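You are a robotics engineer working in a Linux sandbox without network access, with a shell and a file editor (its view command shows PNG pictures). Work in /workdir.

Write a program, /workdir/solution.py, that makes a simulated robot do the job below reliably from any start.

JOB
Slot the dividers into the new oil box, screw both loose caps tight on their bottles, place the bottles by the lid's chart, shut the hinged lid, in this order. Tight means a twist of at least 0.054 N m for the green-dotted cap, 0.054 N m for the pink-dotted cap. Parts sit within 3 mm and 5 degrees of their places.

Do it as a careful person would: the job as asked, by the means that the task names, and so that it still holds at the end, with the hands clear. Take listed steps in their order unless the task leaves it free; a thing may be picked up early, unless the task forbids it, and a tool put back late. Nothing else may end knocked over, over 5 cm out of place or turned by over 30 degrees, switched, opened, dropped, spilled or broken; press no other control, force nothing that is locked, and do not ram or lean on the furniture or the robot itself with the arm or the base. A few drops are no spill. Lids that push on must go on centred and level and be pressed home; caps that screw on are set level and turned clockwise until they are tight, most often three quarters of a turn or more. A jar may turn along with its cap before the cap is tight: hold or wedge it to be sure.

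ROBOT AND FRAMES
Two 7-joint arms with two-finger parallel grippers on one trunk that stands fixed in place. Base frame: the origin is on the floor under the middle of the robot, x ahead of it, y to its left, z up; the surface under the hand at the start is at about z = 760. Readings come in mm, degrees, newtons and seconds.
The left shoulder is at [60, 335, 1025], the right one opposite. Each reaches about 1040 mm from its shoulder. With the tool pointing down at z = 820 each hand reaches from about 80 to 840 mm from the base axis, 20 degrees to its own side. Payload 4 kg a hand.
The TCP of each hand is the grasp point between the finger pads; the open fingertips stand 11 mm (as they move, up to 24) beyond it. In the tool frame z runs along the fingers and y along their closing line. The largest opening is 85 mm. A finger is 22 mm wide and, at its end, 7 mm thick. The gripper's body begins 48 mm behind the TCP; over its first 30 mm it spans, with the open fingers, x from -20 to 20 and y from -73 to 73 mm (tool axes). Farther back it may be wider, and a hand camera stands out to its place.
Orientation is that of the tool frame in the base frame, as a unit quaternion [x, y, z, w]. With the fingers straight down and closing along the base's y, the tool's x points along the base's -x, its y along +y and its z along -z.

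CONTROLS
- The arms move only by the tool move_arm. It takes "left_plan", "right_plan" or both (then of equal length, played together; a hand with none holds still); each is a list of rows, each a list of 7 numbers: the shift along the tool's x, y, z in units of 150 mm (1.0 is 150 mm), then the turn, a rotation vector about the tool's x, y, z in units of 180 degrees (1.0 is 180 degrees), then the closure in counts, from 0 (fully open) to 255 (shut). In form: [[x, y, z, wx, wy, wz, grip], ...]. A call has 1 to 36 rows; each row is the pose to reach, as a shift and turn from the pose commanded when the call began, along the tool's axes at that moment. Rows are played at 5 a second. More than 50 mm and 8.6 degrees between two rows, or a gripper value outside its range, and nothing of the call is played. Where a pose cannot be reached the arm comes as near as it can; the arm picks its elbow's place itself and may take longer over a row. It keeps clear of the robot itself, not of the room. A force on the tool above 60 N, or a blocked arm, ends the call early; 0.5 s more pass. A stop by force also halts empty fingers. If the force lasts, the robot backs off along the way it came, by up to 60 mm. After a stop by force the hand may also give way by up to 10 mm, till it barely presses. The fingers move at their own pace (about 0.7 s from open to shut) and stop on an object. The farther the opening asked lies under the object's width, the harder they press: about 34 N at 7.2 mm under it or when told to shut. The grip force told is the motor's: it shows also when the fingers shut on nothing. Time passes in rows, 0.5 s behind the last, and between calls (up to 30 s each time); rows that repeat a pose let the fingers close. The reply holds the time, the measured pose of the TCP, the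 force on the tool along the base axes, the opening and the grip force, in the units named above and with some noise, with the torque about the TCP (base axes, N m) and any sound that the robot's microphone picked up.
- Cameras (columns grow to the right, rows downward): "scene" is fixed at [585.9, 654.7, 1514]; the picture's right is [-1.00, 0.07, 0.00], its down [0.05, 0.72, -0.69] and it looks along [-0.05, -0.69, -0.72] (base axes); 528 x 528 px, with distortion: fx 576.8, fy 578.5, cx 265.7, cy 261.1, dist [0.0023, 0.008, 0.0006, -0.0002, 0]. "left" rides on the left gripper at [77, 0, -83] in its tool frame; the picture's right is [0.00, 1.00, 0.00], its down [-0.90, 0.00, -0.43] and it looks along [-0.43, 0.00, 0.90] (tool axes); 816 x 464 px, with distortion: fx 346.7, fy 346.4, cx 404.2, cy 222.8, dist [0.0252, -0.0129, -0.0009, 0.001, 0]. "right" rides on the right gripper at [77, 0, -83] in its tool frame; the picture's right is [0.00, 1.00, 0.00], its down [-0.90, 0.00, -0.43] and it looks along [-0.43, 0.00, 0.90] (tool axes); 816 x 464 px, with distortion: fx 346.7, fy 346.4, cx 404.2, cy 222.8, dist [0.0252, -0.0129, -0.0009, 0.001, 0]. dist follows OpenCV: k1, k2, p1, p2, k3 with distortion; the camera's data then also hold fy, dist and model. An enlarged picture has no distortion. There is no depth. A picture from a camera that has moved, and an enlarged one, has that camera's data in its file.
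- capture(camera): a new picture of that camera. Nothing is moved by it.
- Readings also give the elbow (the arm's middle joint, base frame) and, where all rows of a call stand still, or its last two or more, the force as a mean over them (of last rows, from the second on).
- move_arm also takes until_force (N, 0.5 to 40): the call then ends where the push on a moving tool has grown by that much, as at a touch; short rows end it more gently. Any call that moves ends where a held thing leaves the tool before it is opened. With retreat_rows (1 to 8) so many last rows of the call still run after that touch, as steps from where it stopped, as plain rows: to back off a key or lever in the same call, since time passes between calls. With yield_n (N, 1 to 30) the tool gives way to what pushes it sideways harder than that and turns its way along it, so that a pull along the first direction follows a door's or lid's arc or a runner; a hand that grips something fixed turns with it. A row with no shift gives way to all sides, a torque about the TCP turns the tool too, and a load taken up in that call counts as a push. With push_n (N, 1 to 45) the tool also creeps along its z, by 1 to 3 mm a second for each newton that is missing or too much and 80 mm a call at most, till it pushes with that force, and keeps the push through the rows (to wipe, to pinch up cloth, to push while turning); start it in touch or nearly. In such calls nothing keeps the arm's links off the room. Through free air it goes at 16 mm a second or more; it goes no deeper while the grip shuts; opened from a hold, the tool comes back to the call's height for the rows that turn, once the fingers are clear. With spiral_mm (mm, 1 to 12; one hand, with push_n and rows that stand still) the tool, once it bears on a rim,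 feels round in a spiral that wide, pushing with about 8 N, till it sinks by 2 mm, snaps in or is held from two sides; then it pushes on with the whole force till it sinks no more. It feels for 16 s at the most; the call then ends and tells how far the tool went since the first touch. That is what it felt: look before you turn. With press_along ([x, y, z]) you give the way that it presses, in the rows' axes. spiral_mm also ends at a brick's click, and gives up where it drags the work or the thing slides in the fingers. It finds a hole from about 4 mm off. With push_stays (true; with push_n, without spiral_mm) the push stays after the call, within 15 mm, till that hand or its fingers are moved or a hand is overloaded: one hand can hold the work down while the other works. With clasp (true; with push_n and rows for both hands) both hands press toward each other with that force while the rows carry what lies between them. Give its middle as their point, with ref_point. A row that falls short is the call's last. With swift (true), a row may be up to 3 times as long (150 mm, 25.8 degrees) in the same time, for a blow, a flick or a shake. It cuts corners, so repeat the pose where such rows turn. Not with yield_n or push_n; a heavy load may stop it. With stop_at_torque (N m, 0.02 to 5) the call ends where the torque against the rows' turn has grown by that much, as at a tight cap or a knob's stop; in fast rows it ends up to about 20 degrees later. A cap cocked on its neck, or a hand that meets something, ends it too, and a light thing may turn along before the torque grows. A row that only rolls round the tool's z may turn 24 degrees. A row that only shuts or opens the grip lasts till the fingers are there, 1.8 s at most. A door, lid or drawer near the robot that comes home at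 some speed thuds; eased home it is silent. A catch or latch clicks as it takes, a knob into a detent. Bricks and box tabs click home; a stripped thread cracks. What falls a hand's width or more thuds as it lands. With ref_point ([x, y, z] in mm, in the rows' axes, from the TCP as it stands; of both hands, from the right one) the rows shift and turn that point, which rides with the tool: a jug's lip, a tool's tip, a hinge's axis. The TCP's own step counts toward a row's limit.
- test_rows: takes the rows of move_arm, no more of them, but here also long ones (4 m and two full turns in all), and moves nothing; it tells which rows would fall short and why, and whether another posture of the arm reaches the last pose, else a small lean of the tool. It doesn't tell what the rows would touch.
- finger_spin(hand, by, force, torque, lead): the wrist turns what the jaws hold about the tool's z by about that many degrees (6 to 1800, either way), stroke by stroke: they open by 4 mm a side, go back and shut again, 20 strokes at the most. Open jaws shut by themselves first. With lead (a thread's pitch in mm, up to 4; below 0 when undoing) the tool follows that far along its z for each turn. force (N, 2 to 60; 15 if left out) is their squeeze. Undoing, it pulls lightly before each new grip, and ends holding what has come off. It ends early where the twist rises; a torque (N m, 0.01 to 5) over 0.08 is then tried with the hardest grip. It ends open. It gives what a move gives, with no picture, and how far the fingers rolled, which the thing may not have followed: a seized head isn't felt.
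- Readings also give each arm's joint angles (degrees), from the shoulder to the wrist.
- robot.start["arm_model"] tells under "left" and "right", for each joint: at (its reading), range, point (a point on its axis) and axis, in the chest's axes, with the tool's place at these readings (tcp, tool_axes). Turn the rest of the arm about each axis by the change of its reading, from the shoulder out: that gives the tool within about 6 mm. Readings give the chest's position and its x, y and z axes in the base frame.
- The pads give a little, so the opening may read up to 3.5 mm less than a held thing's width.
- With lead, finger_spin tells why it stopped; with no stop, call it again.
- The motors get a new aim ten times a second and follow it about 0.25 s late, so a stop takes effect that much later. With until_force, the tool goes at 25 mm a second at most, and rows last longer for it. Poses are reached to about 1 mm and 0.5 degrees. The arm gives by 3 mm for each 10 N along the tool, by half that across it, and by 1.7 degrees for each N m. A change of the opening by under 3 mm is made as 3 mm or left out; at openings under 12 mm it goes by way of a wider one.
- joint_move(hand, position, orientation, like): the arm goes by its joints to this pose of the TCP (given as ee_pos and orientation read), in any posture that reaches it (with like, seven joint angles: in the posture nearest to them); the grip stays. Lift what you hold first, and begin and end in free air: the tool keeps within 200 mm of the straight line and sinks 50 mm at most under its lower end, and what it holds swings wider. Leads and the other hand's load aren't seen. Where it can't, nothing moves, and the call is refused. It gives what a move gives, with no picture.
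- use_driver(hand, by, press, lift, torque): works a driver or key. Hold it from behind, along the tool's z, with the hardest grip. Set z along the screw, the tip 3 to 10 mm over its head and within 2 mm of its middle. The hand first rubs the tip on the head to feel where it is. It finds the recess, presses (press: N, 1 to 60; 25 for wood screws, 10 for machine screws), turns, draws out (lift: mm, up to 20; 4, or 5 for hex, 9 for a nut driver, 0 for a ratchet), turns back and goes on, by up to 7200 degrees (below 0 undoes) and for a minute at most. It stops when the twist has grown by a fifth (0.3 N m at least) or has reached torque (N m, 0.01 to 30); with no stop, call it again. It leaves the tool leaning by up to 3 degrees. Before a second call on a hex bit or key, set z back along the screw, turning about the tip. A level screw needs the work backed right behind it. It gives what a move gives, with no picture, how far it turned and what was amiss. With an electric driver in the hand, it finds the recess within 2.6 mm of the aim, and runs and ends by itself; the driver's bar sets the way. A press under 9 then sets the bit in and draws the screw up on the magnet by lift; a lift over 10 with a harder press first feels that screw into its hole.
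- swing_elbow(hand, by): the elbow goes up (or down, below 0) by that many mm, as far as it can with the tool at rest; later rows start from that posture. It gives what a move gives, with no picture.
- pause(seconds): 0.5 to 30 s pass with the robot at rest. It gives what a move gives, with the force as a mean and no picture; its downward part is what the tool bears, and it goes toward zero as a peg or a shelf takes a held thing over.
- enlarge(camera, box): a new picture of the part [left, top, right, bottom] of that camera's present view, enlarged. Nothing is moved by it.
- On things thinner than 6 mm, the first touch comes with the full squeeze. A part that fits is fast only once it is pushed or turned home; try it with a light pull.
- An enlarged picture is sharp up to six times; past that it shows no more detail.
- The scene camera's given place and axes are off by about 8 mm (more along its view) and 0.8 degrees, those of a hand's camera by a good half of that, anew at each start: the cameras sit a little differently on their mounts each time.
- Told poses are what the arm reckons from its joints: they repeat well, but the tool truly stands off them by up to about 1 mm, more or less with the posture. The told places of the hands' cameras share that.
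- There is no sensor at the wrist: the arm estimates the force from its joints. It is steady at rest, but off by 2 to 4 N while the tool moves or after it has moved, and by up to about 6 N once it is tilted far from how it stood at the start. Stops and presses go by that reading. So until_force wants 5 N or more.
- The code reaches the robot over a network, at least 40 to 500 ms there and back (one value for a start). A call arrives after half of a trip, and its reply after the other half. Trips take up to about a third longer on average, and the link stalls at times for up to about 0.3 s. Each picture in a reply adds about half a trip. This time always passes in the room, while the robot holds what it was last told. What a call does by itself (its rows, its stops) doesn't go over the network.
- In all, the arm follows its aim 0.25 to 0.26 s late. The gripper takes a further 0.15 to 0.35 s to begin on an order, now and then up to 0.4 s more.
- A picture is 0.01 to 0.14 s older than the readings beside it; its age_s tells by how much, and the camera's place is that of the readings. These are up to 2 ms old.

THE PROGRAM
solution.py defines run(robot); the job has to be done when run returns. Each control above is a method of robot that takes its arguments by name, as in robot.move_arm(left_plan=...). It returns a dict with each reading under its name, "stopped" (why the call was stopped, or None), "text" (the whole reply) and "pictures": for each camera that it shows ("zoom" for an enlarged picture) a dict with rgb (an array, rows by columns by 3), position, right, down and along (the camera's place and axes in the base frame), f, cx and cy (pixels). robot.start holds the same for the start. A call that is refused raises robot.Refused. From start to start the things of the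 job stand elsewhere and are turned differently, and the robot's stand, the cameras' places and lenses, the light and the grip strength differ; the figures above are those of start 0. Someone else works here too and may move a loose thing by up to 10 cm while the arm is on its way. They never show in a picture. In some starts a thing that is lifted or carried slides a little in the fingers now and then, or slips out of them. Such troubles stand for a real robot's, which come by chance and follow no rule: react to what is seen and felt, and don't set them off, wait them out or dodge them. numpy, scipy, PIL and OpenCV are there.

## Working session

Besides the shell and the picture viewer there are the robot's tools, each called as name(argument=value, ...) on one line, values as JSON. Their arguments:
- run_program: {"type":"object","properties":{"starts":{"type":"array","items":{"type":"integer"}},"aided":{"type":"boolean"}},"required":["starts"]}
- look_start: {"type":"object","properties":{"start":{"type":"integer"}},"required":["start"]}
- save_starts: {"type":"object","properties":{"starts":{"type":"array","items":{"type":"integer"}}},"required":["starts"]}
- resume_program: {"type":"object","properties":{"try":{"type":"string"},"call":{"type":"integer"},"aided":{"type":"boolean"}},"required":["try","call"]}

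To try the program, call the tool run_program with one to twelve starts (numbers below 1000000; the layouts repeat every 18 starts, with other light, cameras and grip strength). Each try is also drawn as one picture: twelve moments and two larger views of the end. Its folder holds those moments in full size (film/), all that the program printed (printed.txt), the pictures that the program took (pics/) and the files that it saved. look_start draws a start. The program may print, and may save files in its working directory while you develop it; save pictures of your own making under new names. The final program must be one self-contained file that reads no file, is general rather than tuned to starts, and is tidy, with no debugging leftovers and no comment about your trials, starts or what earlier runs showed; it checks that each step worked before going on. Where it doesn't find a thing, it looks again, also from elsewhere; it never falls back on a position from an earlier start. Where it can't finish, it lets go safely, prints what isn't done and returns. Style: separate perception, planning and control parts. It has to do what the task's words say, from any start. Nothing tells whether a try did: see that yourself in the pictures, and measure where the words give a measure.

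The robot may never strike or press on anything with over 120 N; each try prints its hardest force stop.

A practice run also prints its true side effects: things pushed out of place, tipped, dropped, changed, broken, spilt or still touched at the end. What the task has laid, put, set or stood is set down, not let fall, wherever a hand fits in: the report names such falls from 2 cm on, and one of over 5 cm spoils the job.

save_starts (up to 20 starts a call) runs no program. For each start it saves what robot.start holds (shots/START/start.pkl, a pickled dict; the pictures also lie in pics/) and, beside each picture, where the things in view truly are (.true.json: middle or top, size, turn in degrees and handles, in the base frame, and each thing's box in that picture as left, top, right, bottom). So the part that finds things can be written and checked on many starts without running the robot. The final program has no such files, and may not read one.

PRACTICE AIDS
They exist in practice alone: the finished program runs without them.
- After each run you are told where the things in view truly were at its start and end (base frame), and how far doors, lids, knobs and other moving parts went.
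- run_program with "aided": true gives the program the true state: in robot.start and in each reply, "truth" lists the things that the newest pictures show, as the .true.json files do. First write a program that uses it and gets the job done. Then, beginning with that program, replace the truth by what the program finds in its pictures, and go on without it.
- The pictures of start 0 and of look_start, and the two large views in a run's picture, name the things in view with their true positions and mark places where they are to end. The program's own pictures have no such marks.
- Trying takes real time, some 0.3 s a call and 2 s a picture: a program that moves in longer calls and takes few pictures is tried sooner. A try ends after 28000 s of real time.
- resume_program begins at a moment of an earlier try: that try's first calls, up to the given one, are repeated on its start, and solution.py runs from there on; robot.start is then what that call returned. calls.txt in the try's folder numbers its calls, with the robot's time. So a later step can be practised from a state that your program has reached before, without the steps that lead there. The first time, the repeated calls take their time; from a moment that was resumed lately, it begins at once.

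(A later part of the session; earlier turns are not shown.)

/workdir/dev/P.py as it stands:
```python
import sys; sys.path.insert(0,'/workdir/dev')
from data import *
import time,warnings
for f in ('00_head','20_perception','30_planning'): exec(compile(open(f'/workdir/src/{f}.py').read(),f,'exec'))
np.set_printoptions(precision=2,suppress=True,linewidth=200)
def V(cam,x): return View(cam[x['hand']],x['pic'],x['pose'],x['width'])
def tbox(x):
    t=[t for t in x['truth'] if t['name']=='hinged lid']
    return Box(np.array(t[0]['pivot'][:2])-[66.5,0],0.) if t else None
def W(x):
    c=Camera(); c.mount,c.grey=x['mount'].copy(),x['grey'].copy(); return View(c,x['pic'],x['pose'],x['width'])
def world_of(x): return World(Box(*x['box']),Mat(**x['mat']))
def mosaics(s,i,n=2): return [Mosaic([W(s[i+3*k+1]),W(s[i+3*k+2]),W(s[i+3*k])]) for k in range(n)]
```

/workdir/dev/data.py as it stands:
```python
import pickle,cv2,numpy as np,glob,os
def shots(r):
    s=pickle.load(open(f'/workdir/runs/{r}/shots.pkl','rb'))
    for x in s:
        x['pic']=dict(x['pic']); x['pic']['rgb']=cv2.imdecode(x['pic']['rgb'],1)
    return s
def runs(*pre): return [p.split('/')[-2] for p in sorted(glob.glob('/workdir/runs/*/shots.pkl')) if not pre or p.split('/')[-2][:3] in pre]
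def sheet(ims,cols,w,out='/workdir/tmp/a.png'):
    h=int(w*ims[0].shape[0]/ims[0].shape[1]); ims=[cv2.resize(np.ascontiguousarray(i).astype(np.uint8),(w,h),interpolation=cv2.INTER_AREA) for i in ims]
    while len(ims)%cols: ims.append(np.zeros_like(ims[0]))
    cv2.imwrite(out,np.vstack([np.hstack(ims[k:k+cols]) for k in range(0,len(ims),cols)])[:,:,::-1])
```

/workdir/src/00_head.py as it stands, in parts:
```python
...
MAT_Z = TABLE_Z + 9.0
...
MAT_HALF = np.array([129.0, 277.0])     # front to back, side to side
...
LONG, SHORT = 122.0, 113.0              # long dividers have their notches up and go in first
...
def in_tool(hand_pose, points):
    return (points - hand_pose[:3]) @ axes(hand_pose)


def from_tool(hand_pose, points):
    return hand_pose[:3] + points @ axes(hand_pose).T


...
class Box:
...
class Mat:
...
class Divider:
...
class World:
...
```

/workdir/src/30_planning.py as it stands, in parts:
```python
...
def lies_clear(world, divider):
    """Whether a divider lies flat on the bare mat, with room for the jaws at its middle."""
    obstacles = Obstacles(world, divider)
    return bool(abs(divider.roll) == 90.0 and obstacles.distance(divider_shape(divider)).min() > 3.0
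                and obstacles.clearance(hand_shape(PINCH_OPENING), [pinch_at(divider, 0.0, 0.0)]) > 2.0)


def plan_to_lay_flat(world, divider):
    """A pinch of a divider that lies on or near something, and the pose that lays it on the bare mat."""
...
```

```bash
cd /workdir/runs/036_start811; ls; awk '{printf "%s:%s:%s ", $1,$2,substr($4,1,3)}' calls.txt | cut -c1-9000 | tr ' ' '\n' | sed -n 75,330p | tr '\n' ' '; ls pics | grep png | sed -n 20,90p | tr '\n' ' '
```

```text
calls.txt
film
film.png
pics
printed.txt
solution.py
75:120.8:pau 76:120.9:cap 77:122.9:mov 78:123.9:pau 79:124.0:enl 80:125.1:pau 81:125.2:cap 82:126.7:mov 83:127.7:pau 84:127.8:enl 85:128.9:pau 86:129.0:cap 87:136.8:mov 88:138.2:mov 89:139.3:pau 90:139.3:enl 91:140.5:pau 92:140.6:cap 93:147.6:swi 94:150.0:mov 95:151.1:pau 96:151.1:cap 97:151.9:mov 98:154.5:mov 99:155.8:mov 100:156.8:mov 101:158.2:mov 102:159.2:mov 103:162.9:mov 104:166.3:mov 105:167.4:pau 106:167.4:cap 107:169.4:mov 108:170.5:pau 109:170.6:enl 110:171.7:pau 111:171.8:cap 112:173.3:mov 113:174.3:pau 114:174.4:enl 115:175.5:pau 116:175.6:cap 117:180.2:mov 118:181.3:pau 119:181.4:cap 120:182.2:mov 121:183.8:mov 122:184.9:mov 123:185.7:mov 124:186.9:mov 125:192.7:mov 126:193.7:pau 127:193.8:cap 128:194.9:pau 129:195.0:enl 130:196.0:mov 131:196.8:mov 132:199.0:mov 133:200.9:mov 134:202.1:mov 135:202.9:mov 136:204.2:mov 137:204.9:mov 138:207.3:mov 139:208.0:mov 140:211.9:mov 141:213.0:pau 142:213.1:cap 143:214.1:mov 144:215.6:mov 145:217.0:mov 146:217.8:mov 147:219.1:mov 148:224.9:mov 149:225.9:pau 150:226.0:cap 151:227.2:pau 152:227.2:enl 153:228.5:mov 154:229.3:mov 155:231.5:mov 156:233.4:mov 157:234.6:mov 158:235.4:mov 159:236.4:mov 160:237.1:mov 161:239.4:mov 162:240.2:mov 163:245.3:mov 164:248.7:mov 165:249.7:pau 166:249.8:cap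 167:250.7:mov 168:252.3:mov 169:253.6:mov 170:254.4:mov 171:255.6:mov 172:259.6:mov 173:260.6:pau 174:260.8:cap 175:261.9:pau 176:262.0:enl 177:263.2:mov 178:264.0:mov 179:266.2:mov 180:267.9:mov 181:268.6:mov 182:269.7:mov 183:270.7:mov 184:271.7:mov 185:272.8:pau 186:272.8:cap 187:274.0:pau 188:274.0:enl 189:275.1:mov 190:275.8:mov 191:278.0:mov 192:279.6:mov 193:280.4:mov 194:281.6:mov 195:282.4:mov 196:285.4:mov 197:287.5:mov 198:289.1:mov 199:289.9:mov 200:292.9:mov 201:294.0:pau 202:294.1:cap 203:295.2:pau 204:295.3:enl 205:296.5:mov 206:297.3:mov 207:299.4:mov 208:301.0:mov 209:301.8:mov 210:302.9:mov 211:303.6:mov 212:304.6:mov 213:305.7:pau 214:305.7:cap 215:306.9:pau 216:306.9:enl 217:307.9:mov 218:308.7:mov 219:310.2:mov 220:311.0:mov 221:313.0:mov 222:314.5:mov 223:315.3:mov 224:316.6:mov 225:317.4:mov 226:320.4:mov 227:322.4:mov 228:324.0:mov 229:324.9:mov 230:325.6:mov 231:328.6:mov 232:329.7:pau 233:329.8:cap 234:330.9:pau 235:330.9:enl 236:332.1:mov 237:332.9:mov 238:335.1:mov 239:336.6:mov 240:337.4:mov 241:338.5:mov 242:339.3:mov 243:340.4:mov 244:341.4:pau 245:341.5:cap 246:342.6:pau 247:342.7:enl 248:343.9:mov 249:344.7:mov 250:346.0:mov 251:346.8:mov 252:348.4:mov 253:349.2:mov 254:352.8:mov 255:354.7:mov 256:356.3:mov 257:357.0:mov 258:357.8:mov 259:360.8:mov 260:361.8:pau 261:361.9:cap 262:363.0:pau 263:363.1:enl 264:364.3:mov 265:365.1:mov 266:367.2:mov 267:367.9:mov 268:368.9:mov 269:371.0:mov 270:373.1:mov 271:373.9:mov 272:375.0:mov 273:376.3:mov 274:377.3:mov 275:381.0:mov 276:384.4:mov 277:385.5:pau 278:385.6:cap 279:387.4:mov 280:388.5:pau 281:388.6:enl 282:389.7:pau 283:389.8:cap 284:391.2:mov 285:392.3:pau 286:392.3:enl 287:393.4:pau 288:393.5:cap 289:400.2:mov 290:402.4:mov 291:403.4:pau 292:403.5:cap 293:404.4:mov 294:406.0:mov 295:407.4:mov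 296:408.1:mov 297:409.3:mov 298:412.8:mov 299:413.9:pau 300:414.0:cap 301:415.1:pau 302:415.2:enl 303:416.2:mov 304:417.0:mov 305:419.1:mov 306:420.8:mov 307:421.6:mov 308:422.8:mov 309:423.8:mov 310:424.8:mov 311:425.9:pau 312:425.9:cap 313:427.1:pau 314:427.2:enl 315:428.4:mov 316:429.1:mov 317:431.3:mov 318:432.9:mov 319:433.7:mov 320:434.9:mov 321:435.9:mov 322:438.9:mov 323:441.1:mov 324:442.7:mov 325:443.5:mov 326:446.5:mov 327:447.5:pau 328:447.6:cap 329:448.8:pau 330:448.8:enl 072_right.png 076_zoom.png 078_right.png 082_right.png 094_right.png 098_zoom.png 1003_zoom.png 1005_right.png 100_right.png 1010_right.png 1023_right.png 1026_zoom.png 1028_right.png 1031_zoom.png 1033_right.png 1037_zoom.png 1039_right.png 103_zoom.png 1043_right.png 1055_right.png 1058_zoom.png 105_right.png 1060_right.png 1063_zoom.png 1065_right.png 1070_zoom.png 1072_right.png 1075_right.png 1087_right.png 1090_zoom.png 1092_right.png 1095_zoom.png 1097_right.png 1101_zoom.png 1103_right.png 1107_right.png 110_zoom.png 1120_right.png 1123_zoom.png 1125_right.png 1128_zoom.png 112_right.png 1130_right.png 1134_zoom.png 1136_right.png 1139_right.png 1151_right.png 1154_zoom.png 1156_right.png 1159_zoom.png 1161_right.png 1166_zoom.png 1168_right.png 1172_right.png 117_right.png 1184_right.png 1187_zoom.png 1189_right.png 1192_zoom.png 1194_right.png 1198_zoom.png 1200_right.png 1203_right.png 1216_right.png 1219_zoom.png 1221_right.png 1224_zoom.png 1226_right.png 1230_zoom.png 1232_right.png 1236_right.png 
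```

```bash
cd /workdir/dev; cat > /tmp/v.py <<'E'
from data import *
fs=sorted(glob.glob('/workdir/runs/036_start811/pics/*.png'),key=lambda p:int(os.path.basename(p).split('_')[0]))
fs=[f for f in fs if 170<=int(os.path.basename(f).split('_')[0])<=300]
print([os.path.basename(f) for f in fs])
sheet([cv2.resize(cv2.imread(f)[:,:,::-1],(816,464)) for f in fs[:12]],3,640)
E
PYTHONPATH=.:$PYTHONPATH python /tmp/v.py
```

```text
['178_right.png', '180_zoom.png', '196_right.png', '205_right.png', '207_zoom.png', '217_right.png', '220_zoom.png', '235_right.png', '237_zoom.png', '248_right.png', '250_zoom.png', '268_right.png', '270_zoom.png', '281_right.png', '283_zoom.png', '298_right.png', '300_zoom.png']
```

View /workdir/tmp/a.png

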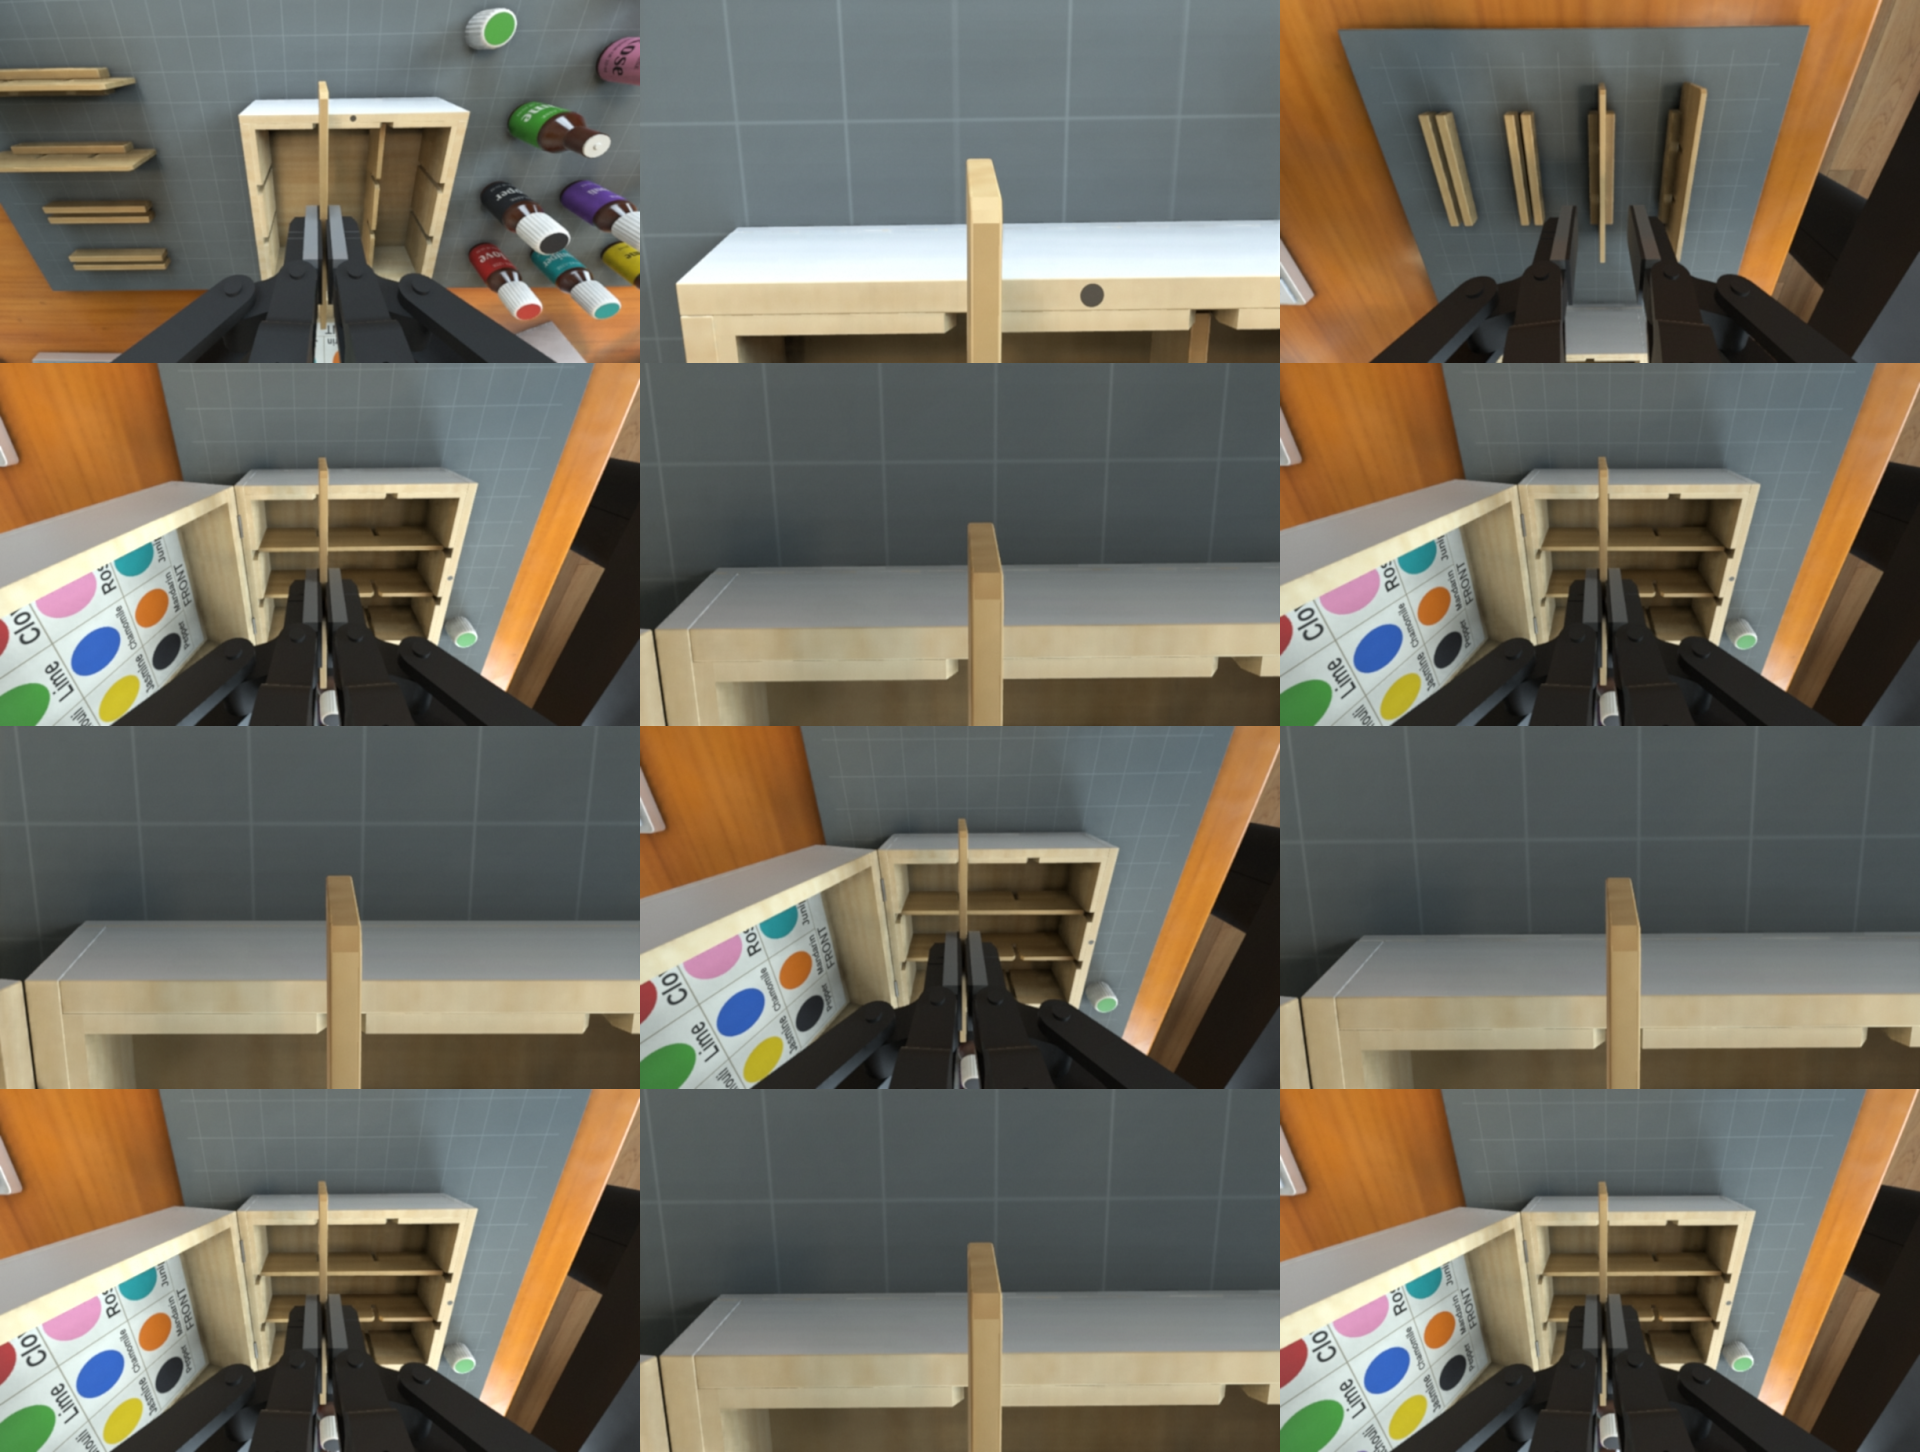

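```bash
cd /workdir/dev; cat > /tmp/v.py <<'E'
from data import *
R='/workdir/runs/036_start811/pics/'
a=cv2.imread(R+'205_right.png')[:,:,::-1][120:330,290:620]
s=shots('037_start811'); k=[k for k,x in enumerate(s) if x['tag']=='insert'][4]
b=s[k]['pic']['rgb'][120:330,290:620]
fs=sorted(glob.glob(R+'*.png'),key=lambda p:int(os.path.basename(p).split('_')[0]))
fs=[f for f in fs if 95<=int(os.path.basename(f).split('_')[0])<=170]
print([os.path.basename(f) for f in fs])
g=lambda n: cv2.resize(cv2.imread(R+n)[:,:,::-1],(816,464))
sheet([cv2.resize(a,(816,464),interpolation=cv2.INTER_CUBIC),cv2.resize(b,(816,464),interpolation=cv2.INTER_CUBIC)]+[g(os.path.basename(f)) for f in fs if 'zoom' in f][:6],2,816)
E
PYTHONPATH=.:$PYTHONPATH python /tmp/v.py
```

```text
['098_zoom.png', '100_right.png', '103_zoom.png', '105_right.png', '110_zoom.png', '112_right.png', '117_right.png', '129_right.png', '132_zoom.png', '134_right.png', '137_zoom.png', '140_right.png', '143_right.png', '152_right.png', '155_zoom.png', '169_right.png']
```

View /workdir/tmp/a.png

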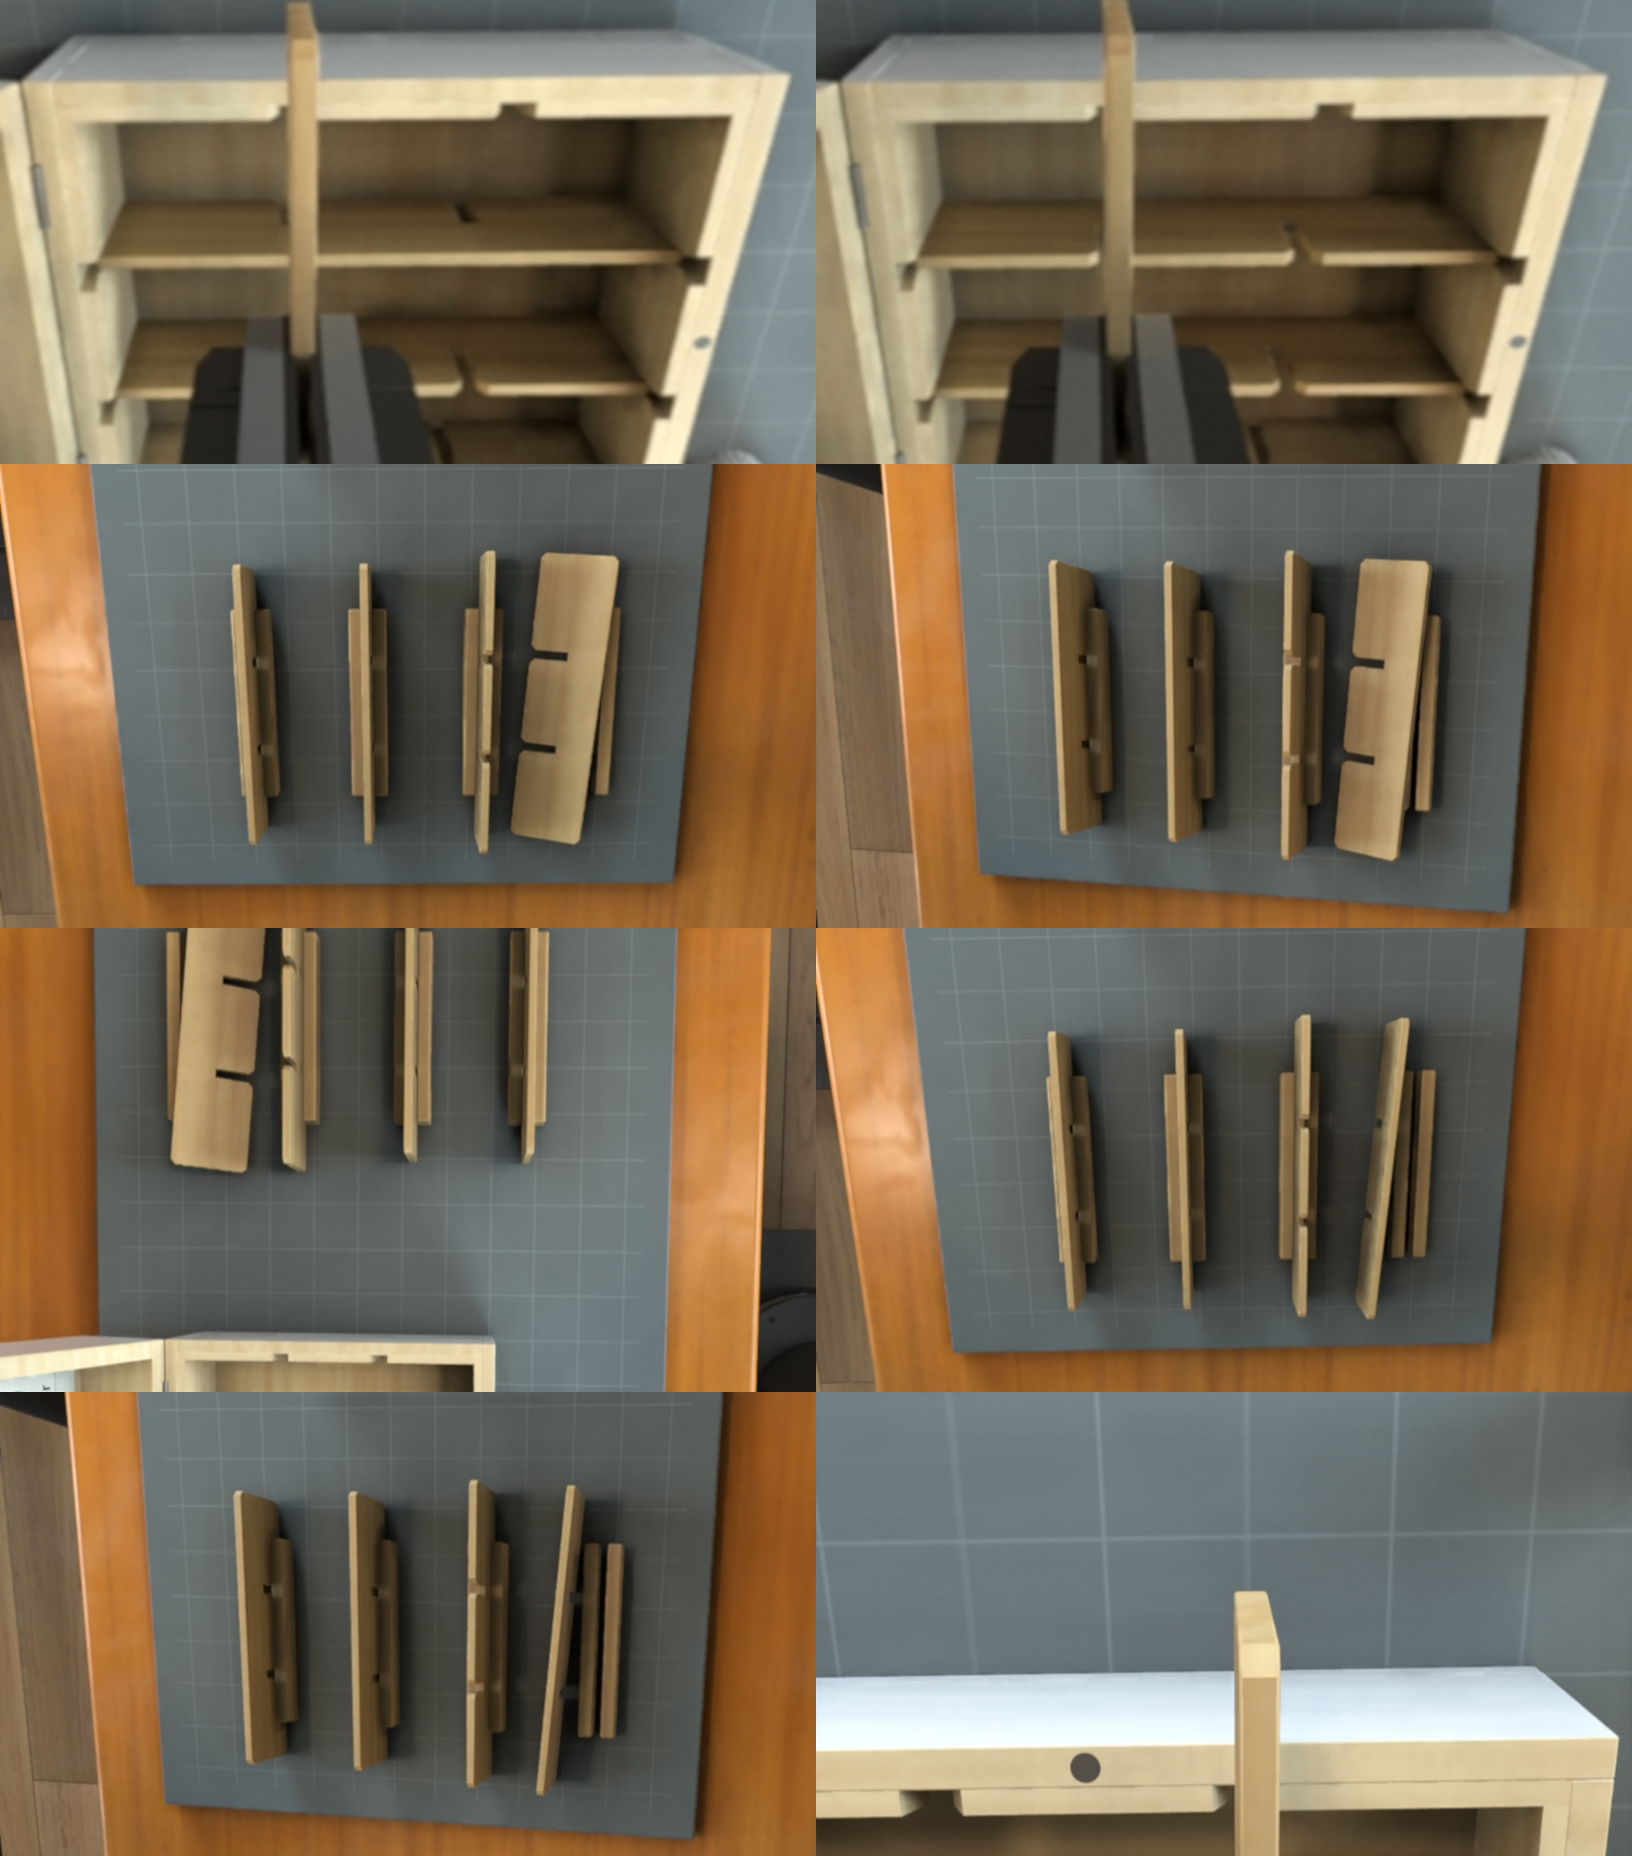

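```bash
cd /workdir/dev; cat > /tmp/v.py <<'E'
from data import *
R='/workdir/runs/036_start811/pics/'
fs=sorted(glob.glob(R+'*.png'),key=lambda p:int(os.path.basename(p).split('_')[0]))
fs=[os.path.basename(f) for f in fs if int(os.path.basename(f).split('_')[0])>=1000]
print(len(fs),' '.join(f[:-4] for f in fs))
E
PYTHONPATH=.:$PYTHONPATH python /tmp/v.py; awk '{printf "%s:%s:%s ", $1,$2,substr($4,1,3)}' ../runs/036_start811/calls.txt | tr ' ' '\n' | sed -n 1085,1234p | tr '\n' ' '; sed -n '/^class Divider/,/^class Item/p' ../src/00_head.py; sed -n '/^class World/,$p' ../src/00_head.py | head -30
```

```text
75 1003_zoom 1005_right 1010_right 1023_right 1026_zoom 1028_right 1031_zoom 1033_right 1037_zoom 1039_right 1043_right 1055_right 1058_zoom 1060_right 1063_zoom 1065_right 1070_zoom 1072_right 1075_right 1087_right 1090_zoom 1092_right 1095_zoom 1097_right 1101_zoom 1103_right 1107_right 1120_right 1123_zoom 1125_right 1128_zoom 1130_right 1134_zoom 1136_right 1139_right 1151_right 1154_zoom 1156_right 1159_zoom 1161_right 1166_zoom 1168_right 1172_right 1184_right 1187_zoom 1189_right 1192_zoom 1194_right 1198_zoom 1200_right 1203_right 1216_right 1219_zoom 1221_right 1224_zoom 1226_right 1230_zoom 1232_right 1236_right 1247_right 1250_zoom 1252_right 1255_zoom 1257_right 1261_zoom 1263_right 1267_right 1275_right 1278_zoom 1280_right 1283_zoom 1285_right 1289_zoom 1291_right 1295_right
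1085:1498.3:mov 1086:1502.0:mov 1087:1503.1:pau 1088:1503.2:cap 1089:1505.0:mov 1090:1506.1:pau 1091:1506.2:enl 1092:1507.3:pau 1093:1507.3:cap 1094:1508.8:mov 1095:1509.9:pau 1096:1509.9:enl 1097:1511.0:pau 1098:1511.1:cap 1099:1519.5:mov 1100:1520.8:mov 1101:1521.9:pau 1102:1522.0:enl 1103:1523.1:pau 1104:1523.2:cap 1105:1531.5:swi 1106:1535.5:mov 1107:1536.6:pau 1108:1536.6:cap 1109:1537.4:mov 1110:1539.6:mov 1111:1541.4:mov 1112:1542.1:mov 1113:1543.3:mov 1114:1544.3:mov 1115:1546.9:mov 1116:1548.0:mov 1117:1549.6:mov 1118:1553.4:mov 1119:1554.5:pau 1120:1554.5:cap 1121:1556.4:mov 1122:1557.5:pau 1123:1557.5:enl 1124:1558.6:pau 1125:1558.7:cap 1126:1560.2:mov 1127:1561.2:pau 1128:1561.3:enl 1129:1562.4:pau 1130:1562.5:cap 1131:1571.2:mov 1132:1572.6:mov 1133:1573.6:pau 1134:1573.7:enl 1135:1574.8:pau 1136:1574.9:cap 1137:1585.0:mov 1138:1586.1:pau 1139:1586.2:cap 1140:1587.0:mov 1141:1589.4:mov 1142:1590.9:mov 1143:1591.6:mov 1144:1592.8:mov 1145:1593.8:mov 1146:1596.2:mov 1147:1597.4:mov 1148:1599.4:mov 1149:1603.3:mov 1150:1604.4:pau 1151:1604.5:cap 1152:1606.6:mov 1153:1607.6:pau 1154:1607.7:enl 1155:1608.8:pau 1156:1608.9:cap 1157:1610.3:mov 1158:1611.4:pau 1159:1611.5:enl 1160:1612.6:pau 1161:1612.7:cap 1162:1621.3:mov 1163:1622.7:mov 1164:1623.7:pau 1165:1623.8:enl 1166:1624.9:pau 1167:1625.0:cap 1168:1633.6:swi 1169:1637.6:mov 1170:1638.7:pau 1171:1638.7:cap 1172:1639.6:mov 1173:1642.0:mov 1174:1643.6:mov 1175:1644.3:mov 1176:1645.5:mov 1177:1646.7:mov 1178:1648.0:mov 1179:1650.7:mov 1180:1654.1:mov 1181:1655.2:pau 1182:1655.3:cap 1183:1657.9:mov 1184:1659.0:pau 1185:1659.1:enl 1186:1660.2:pau 1187:1660.3:cap 1188:1662.5:mov 1189:1663.5:pau 1190:1663.6:enl 1191:1664.7:pau 1192:1664.8:cap 1193:1673.5:mov 1194:1674.9:mov 1195:1676.0:pau 1196:1676.0:enl 1197:1677.1:pau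 1198:1677.2:cap 1199:1687.7:mov 1200:1688.7:pau 1201:1688.8:cap 1202:1689.6:mov 1203:1691.9:mov 1204:1693.3:mov 1205:1694.5:mov 1206:1697.4:mov 1207:1700.8:mov 1208:1701.9:pau 1209:1701.9:cap 1210:1703.9:mov 1211:1705.0:pau 1212:1705.1:enl 1213:1706.2:pau 1214:1706.3:cap 1215:1707.9:mov 1216:1709.0:pau 1217:1709.1:enl 1218:1710.2:pau 1219:1710.2:cap 1220:1719.2:mov 1221:1720.5:mov 1222:1721.6:pau 1223:1721.7:enl 1224:1722.8:pau 1225:1722.8:cap 1226:1731.4:swi 1227:1735.4:mov 1228:1736.5:pau 1229:1736.5:cap 1230:1737.3:mov 1231:1739.6:mov 1232:1741.0:mov 1233:1742.1:mov 1234:1745.1:mov class Divider:
    middle: np.ndarray
    yaw: float
    length: float
    roll: float = 0.0                   # about its length; a quarter turn when it lies flat
    pitch: float = 0.0

    @property
    def axes(self):
        """Along it, through it, and toward the edge that belongs on top."""
        return Rotation.from_euler("ZYX", [self.yaw, self.pitch, self.roll], degrees=True).as_matrix()

    @property
    def half(self):
        return np.array([self.length, DIVIDER_THICKNESS, DIVIDER_HEIGHT]) / 2

    @property
    def top(self):
        return self.middle + self.half[2] * self.axes[:, 2]

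    @property
    def block(self):
        return self.middle, self.axes, self.half

    @property
    def holder(self):
        """The block of the holder that it stands in."""
        return np.r_[self.middle[:2], MAT_Z], self.axes, HOLDER_HALF


@dataclass(eq=False)
class Item:
class World:
    box: Box = None
    mat: Mat = None
    lid: float = LID_OPEN
    seated: int = 0                     # how many of the box's slots are filled
    dividers: list = field(default_factory=list)
    holders: list = field(default_factory=list)
    items: list = field(default_factory=list)
    failed: list = field(default_factory=list)      # grasps that were tried in vain
    doubted: list = field(default_factory=list)     # places where a close look found nothing standing

    @property
    def bottles(self):
        return [item for item in self.items if item.kind != "cap"]
```

```bash
cd /workdir/dev; cat > /tmp/v.py <<'E'
from data import *
R='/workdir/runs/036_start811/pics/'
g=lambda n: cv2.resize(cv2.imread(R+n+'.png')[:,:,::-1],(816,464))
sheet([g(n) for n in '1058_zoom 1075_right 1090_zoom 1107_right 1123_zoom 1139_right 1154_zoom 1172_right 1187_zoom 1203_right 1219_zoom 1236_right 1250_zoom 1267_right 1295_right'.split()],3,620)
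E
PYTHONPATH=.:$PYTHONPATH python /tmp/v.py
```

```text
(no output)
```

View /workdir/tmp/a.png

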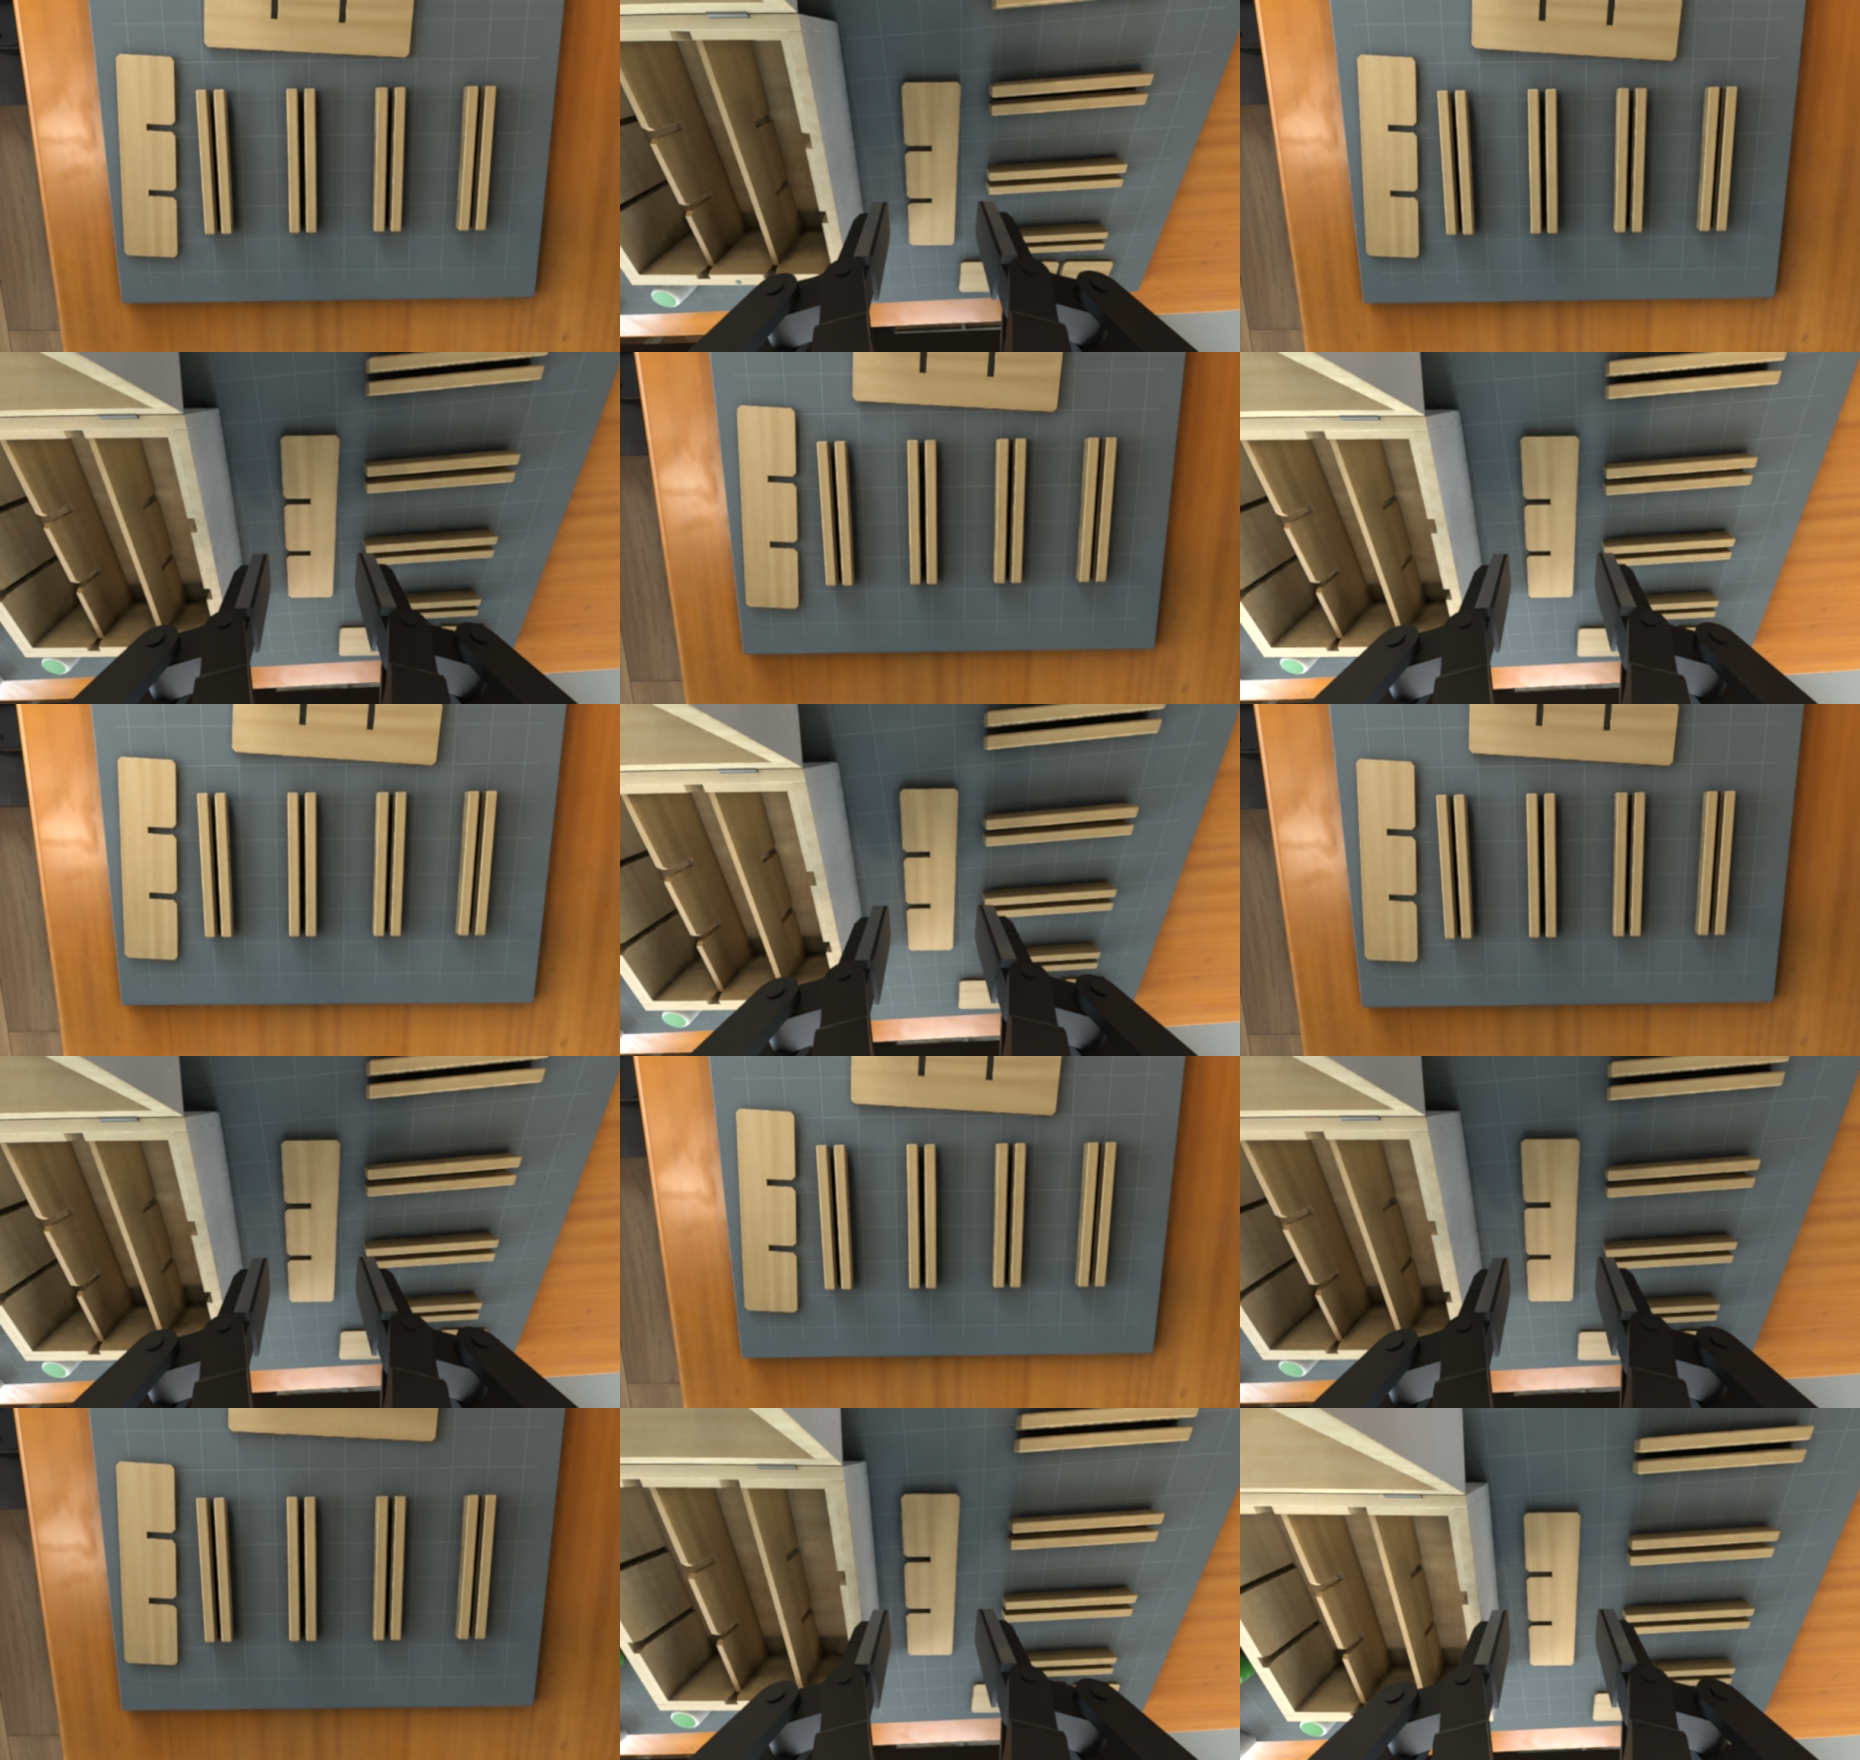

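```bash
cd /workdir/dev; cat > t_flat.py <<'E'
from P import *
s=shots('037_start811'); w0=world_of([x for x in s if x['tag']=='insert'][0]); print(w0.box,w0.mat)
rel=w0.mat.centre-w0.box.centre
for c in [(590,-20),(490,-70),(490,-20),(540,-20),(540,80),(640,30),(490,30),(590,80),(490,130),(640,-20)]:
    c=np.array(c,float); line=f'{c}'
    for dy,yaw in ((0,0),(-6,-2),(-11,-4)):
        w=World(Box(c+[0,dy],yaw),Mat(c+rel,MAT_HALF,0.)); w.seated=2
        w.holders=[Divider(np.r_[c+[x,-195],785],90.,LONG).holder for x in (70,20,-30,-80)]
        st=[Divider(np.r_[c+[x,-195],785],90.,SHORT) for x in (-30,-80)]
        d=Divider(np.r_[c+[45,-195],778],90.,LONG,60.); w.dividers=st+[d]
        try:
            up,down=plan_to_lay_flat(w,d); along=in_tool(up,d.middle)[0]
            mid=np.r_[from_tool(down,np.array([along,0,0]))[:2],MAT_Z+1.5]; ok=0
            for e in product((-2,0,2),(-2,0,2),(-2,2)):
                l=Divider(mid+[e[0],e[1],0],down[3]+e[2],LONG,90.); w.dividers=st+[l]; ok+=lies_clear(w,l)
            line+=f' | {(mid[:2]-c).round()} {down[3]:.0f} ok {ok}/18'
        except Setback as e: line+=f' | {e}'
    print(line)
E
python t_flat.py; sed -n '/^def finger_shape/,/^class /p' ../src/00_head.py | head -50
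```

```text
Box(centre=array([491.17, -69.57]), yaw=np.float64(-0.07522920684643461)) Mat(centre=array([475.48, -69.66]), half=array([129., 277.]), yaw=np.float64(-0.056099125746429696))
[590. -20.] | [-120.  -80.] 90 ok 18/18 | [ -51. -114.] 178 ok 0/18 | [-118. -188.] 86 ok 0/18
[490. -70.] | [-120.  -80.] 90 ok 18/18 | [ -51. -114.] 178 ok 0/18 | [-118. -188.] 86 ok 0/18
[490. -20.] | [-120.  -80.] 90 ok 18/18 | [ -51. -114.] 178 ok 0/18 | [-118. -188.] 86 ok 0/18
[540. -20.] | [-120.  -80.] 90 ok 18/18 | [ -51. -114.] 178 ok 0/18 | [-118. -188.] 86 ok 0/18
[540.  80.] | [-120.  -80.] 90 ok 18/18 | [ -51. -114.] 178 ok 0/18 | [-118. -188.] 86 ok 0/18
[640.  30.] | [-120.  -80.] 90 ok 18/18 | [ -51. -114.] 178 ok 0/18 | [-118. -188.] 86 ok 0/18
[490.  30.] | [-120.  -80.] 90 ok 18/18 | [ -51. -114.] 178 ok 0/18 | [-118. -188.] 86 ok 0/18
[590.  80.] | [-120.  -80.] 90 ok 18/18 | [ -51. -114.] 178 ok 0/18 | [-118. -188.] 86 ok 0/18
[490. 130.] | [-120.  -80.] 90 ok 18/18 | [ -51. -114.] 178 ok 0/18 | [-118. -188.] 86 ok 0/18
[640. -20.] | [-120.  -80.] 90 ok 18/18 | [ -51. -114.] 178 ok 0/18 | [-118. -188.] 86 ok 0/18
def finger_shape(opening):
    """Points that outline one finger and its links, in the tool frame."""
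    tip, jaw, knuckle = fingertip(opening), opening / 2, 66.0 + 11.0 * opening / 85.0
    strips = [((jaw, tip), (jaw, tip - 37.0), PAD_HALF), ((jaw + 7.0, tip), (jaw + 7.0, tip - 37.0), PAD_HALF),
              ((jaw + 13.5, tip - 6.0), (jaw + 13.5, tip - 32.0), 7.0),
              ((jaw + 13.5, tip - 32.0), (jaw + 32.0, tip - 45.0), 16.0),
              ((jaw + 32.0, tip - 45.0), (knuckle, -52.0), 23.0)]
    return np.array([[x, *(np.array(a) + u * (np.array(b) - a))] for a, b, half in strips
                     for x in np.linspace(-half, half, 5) for u in np.linspace(0.0, 1.0, 7)])


def hand_shape(opening):
    """Points that outline the hand in the tool frame."""
    finger = finger_shape(opening)
    knuckle = finger[-1, 1]
    blocks = [((-24, -knuckle, -100), (24, knuckle, -50)),              # linkage
              ((62, -26, -128), (106, 26, -85)),                        # camera
              ((-60, -26, -126), (-20, 26, -76)),                       # block across from it
              ((-48, -64, -190), (82, 64, -138)),                       # vision module
              ((-48, -48, -330), (48, 48, -100))]                       # wrist
    return np.vstack([finger, finger * [1, -1, 1]] + [lattice(*block, 24.0) for block in blocks])


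@dataclass(eq=False)
class Box:
```

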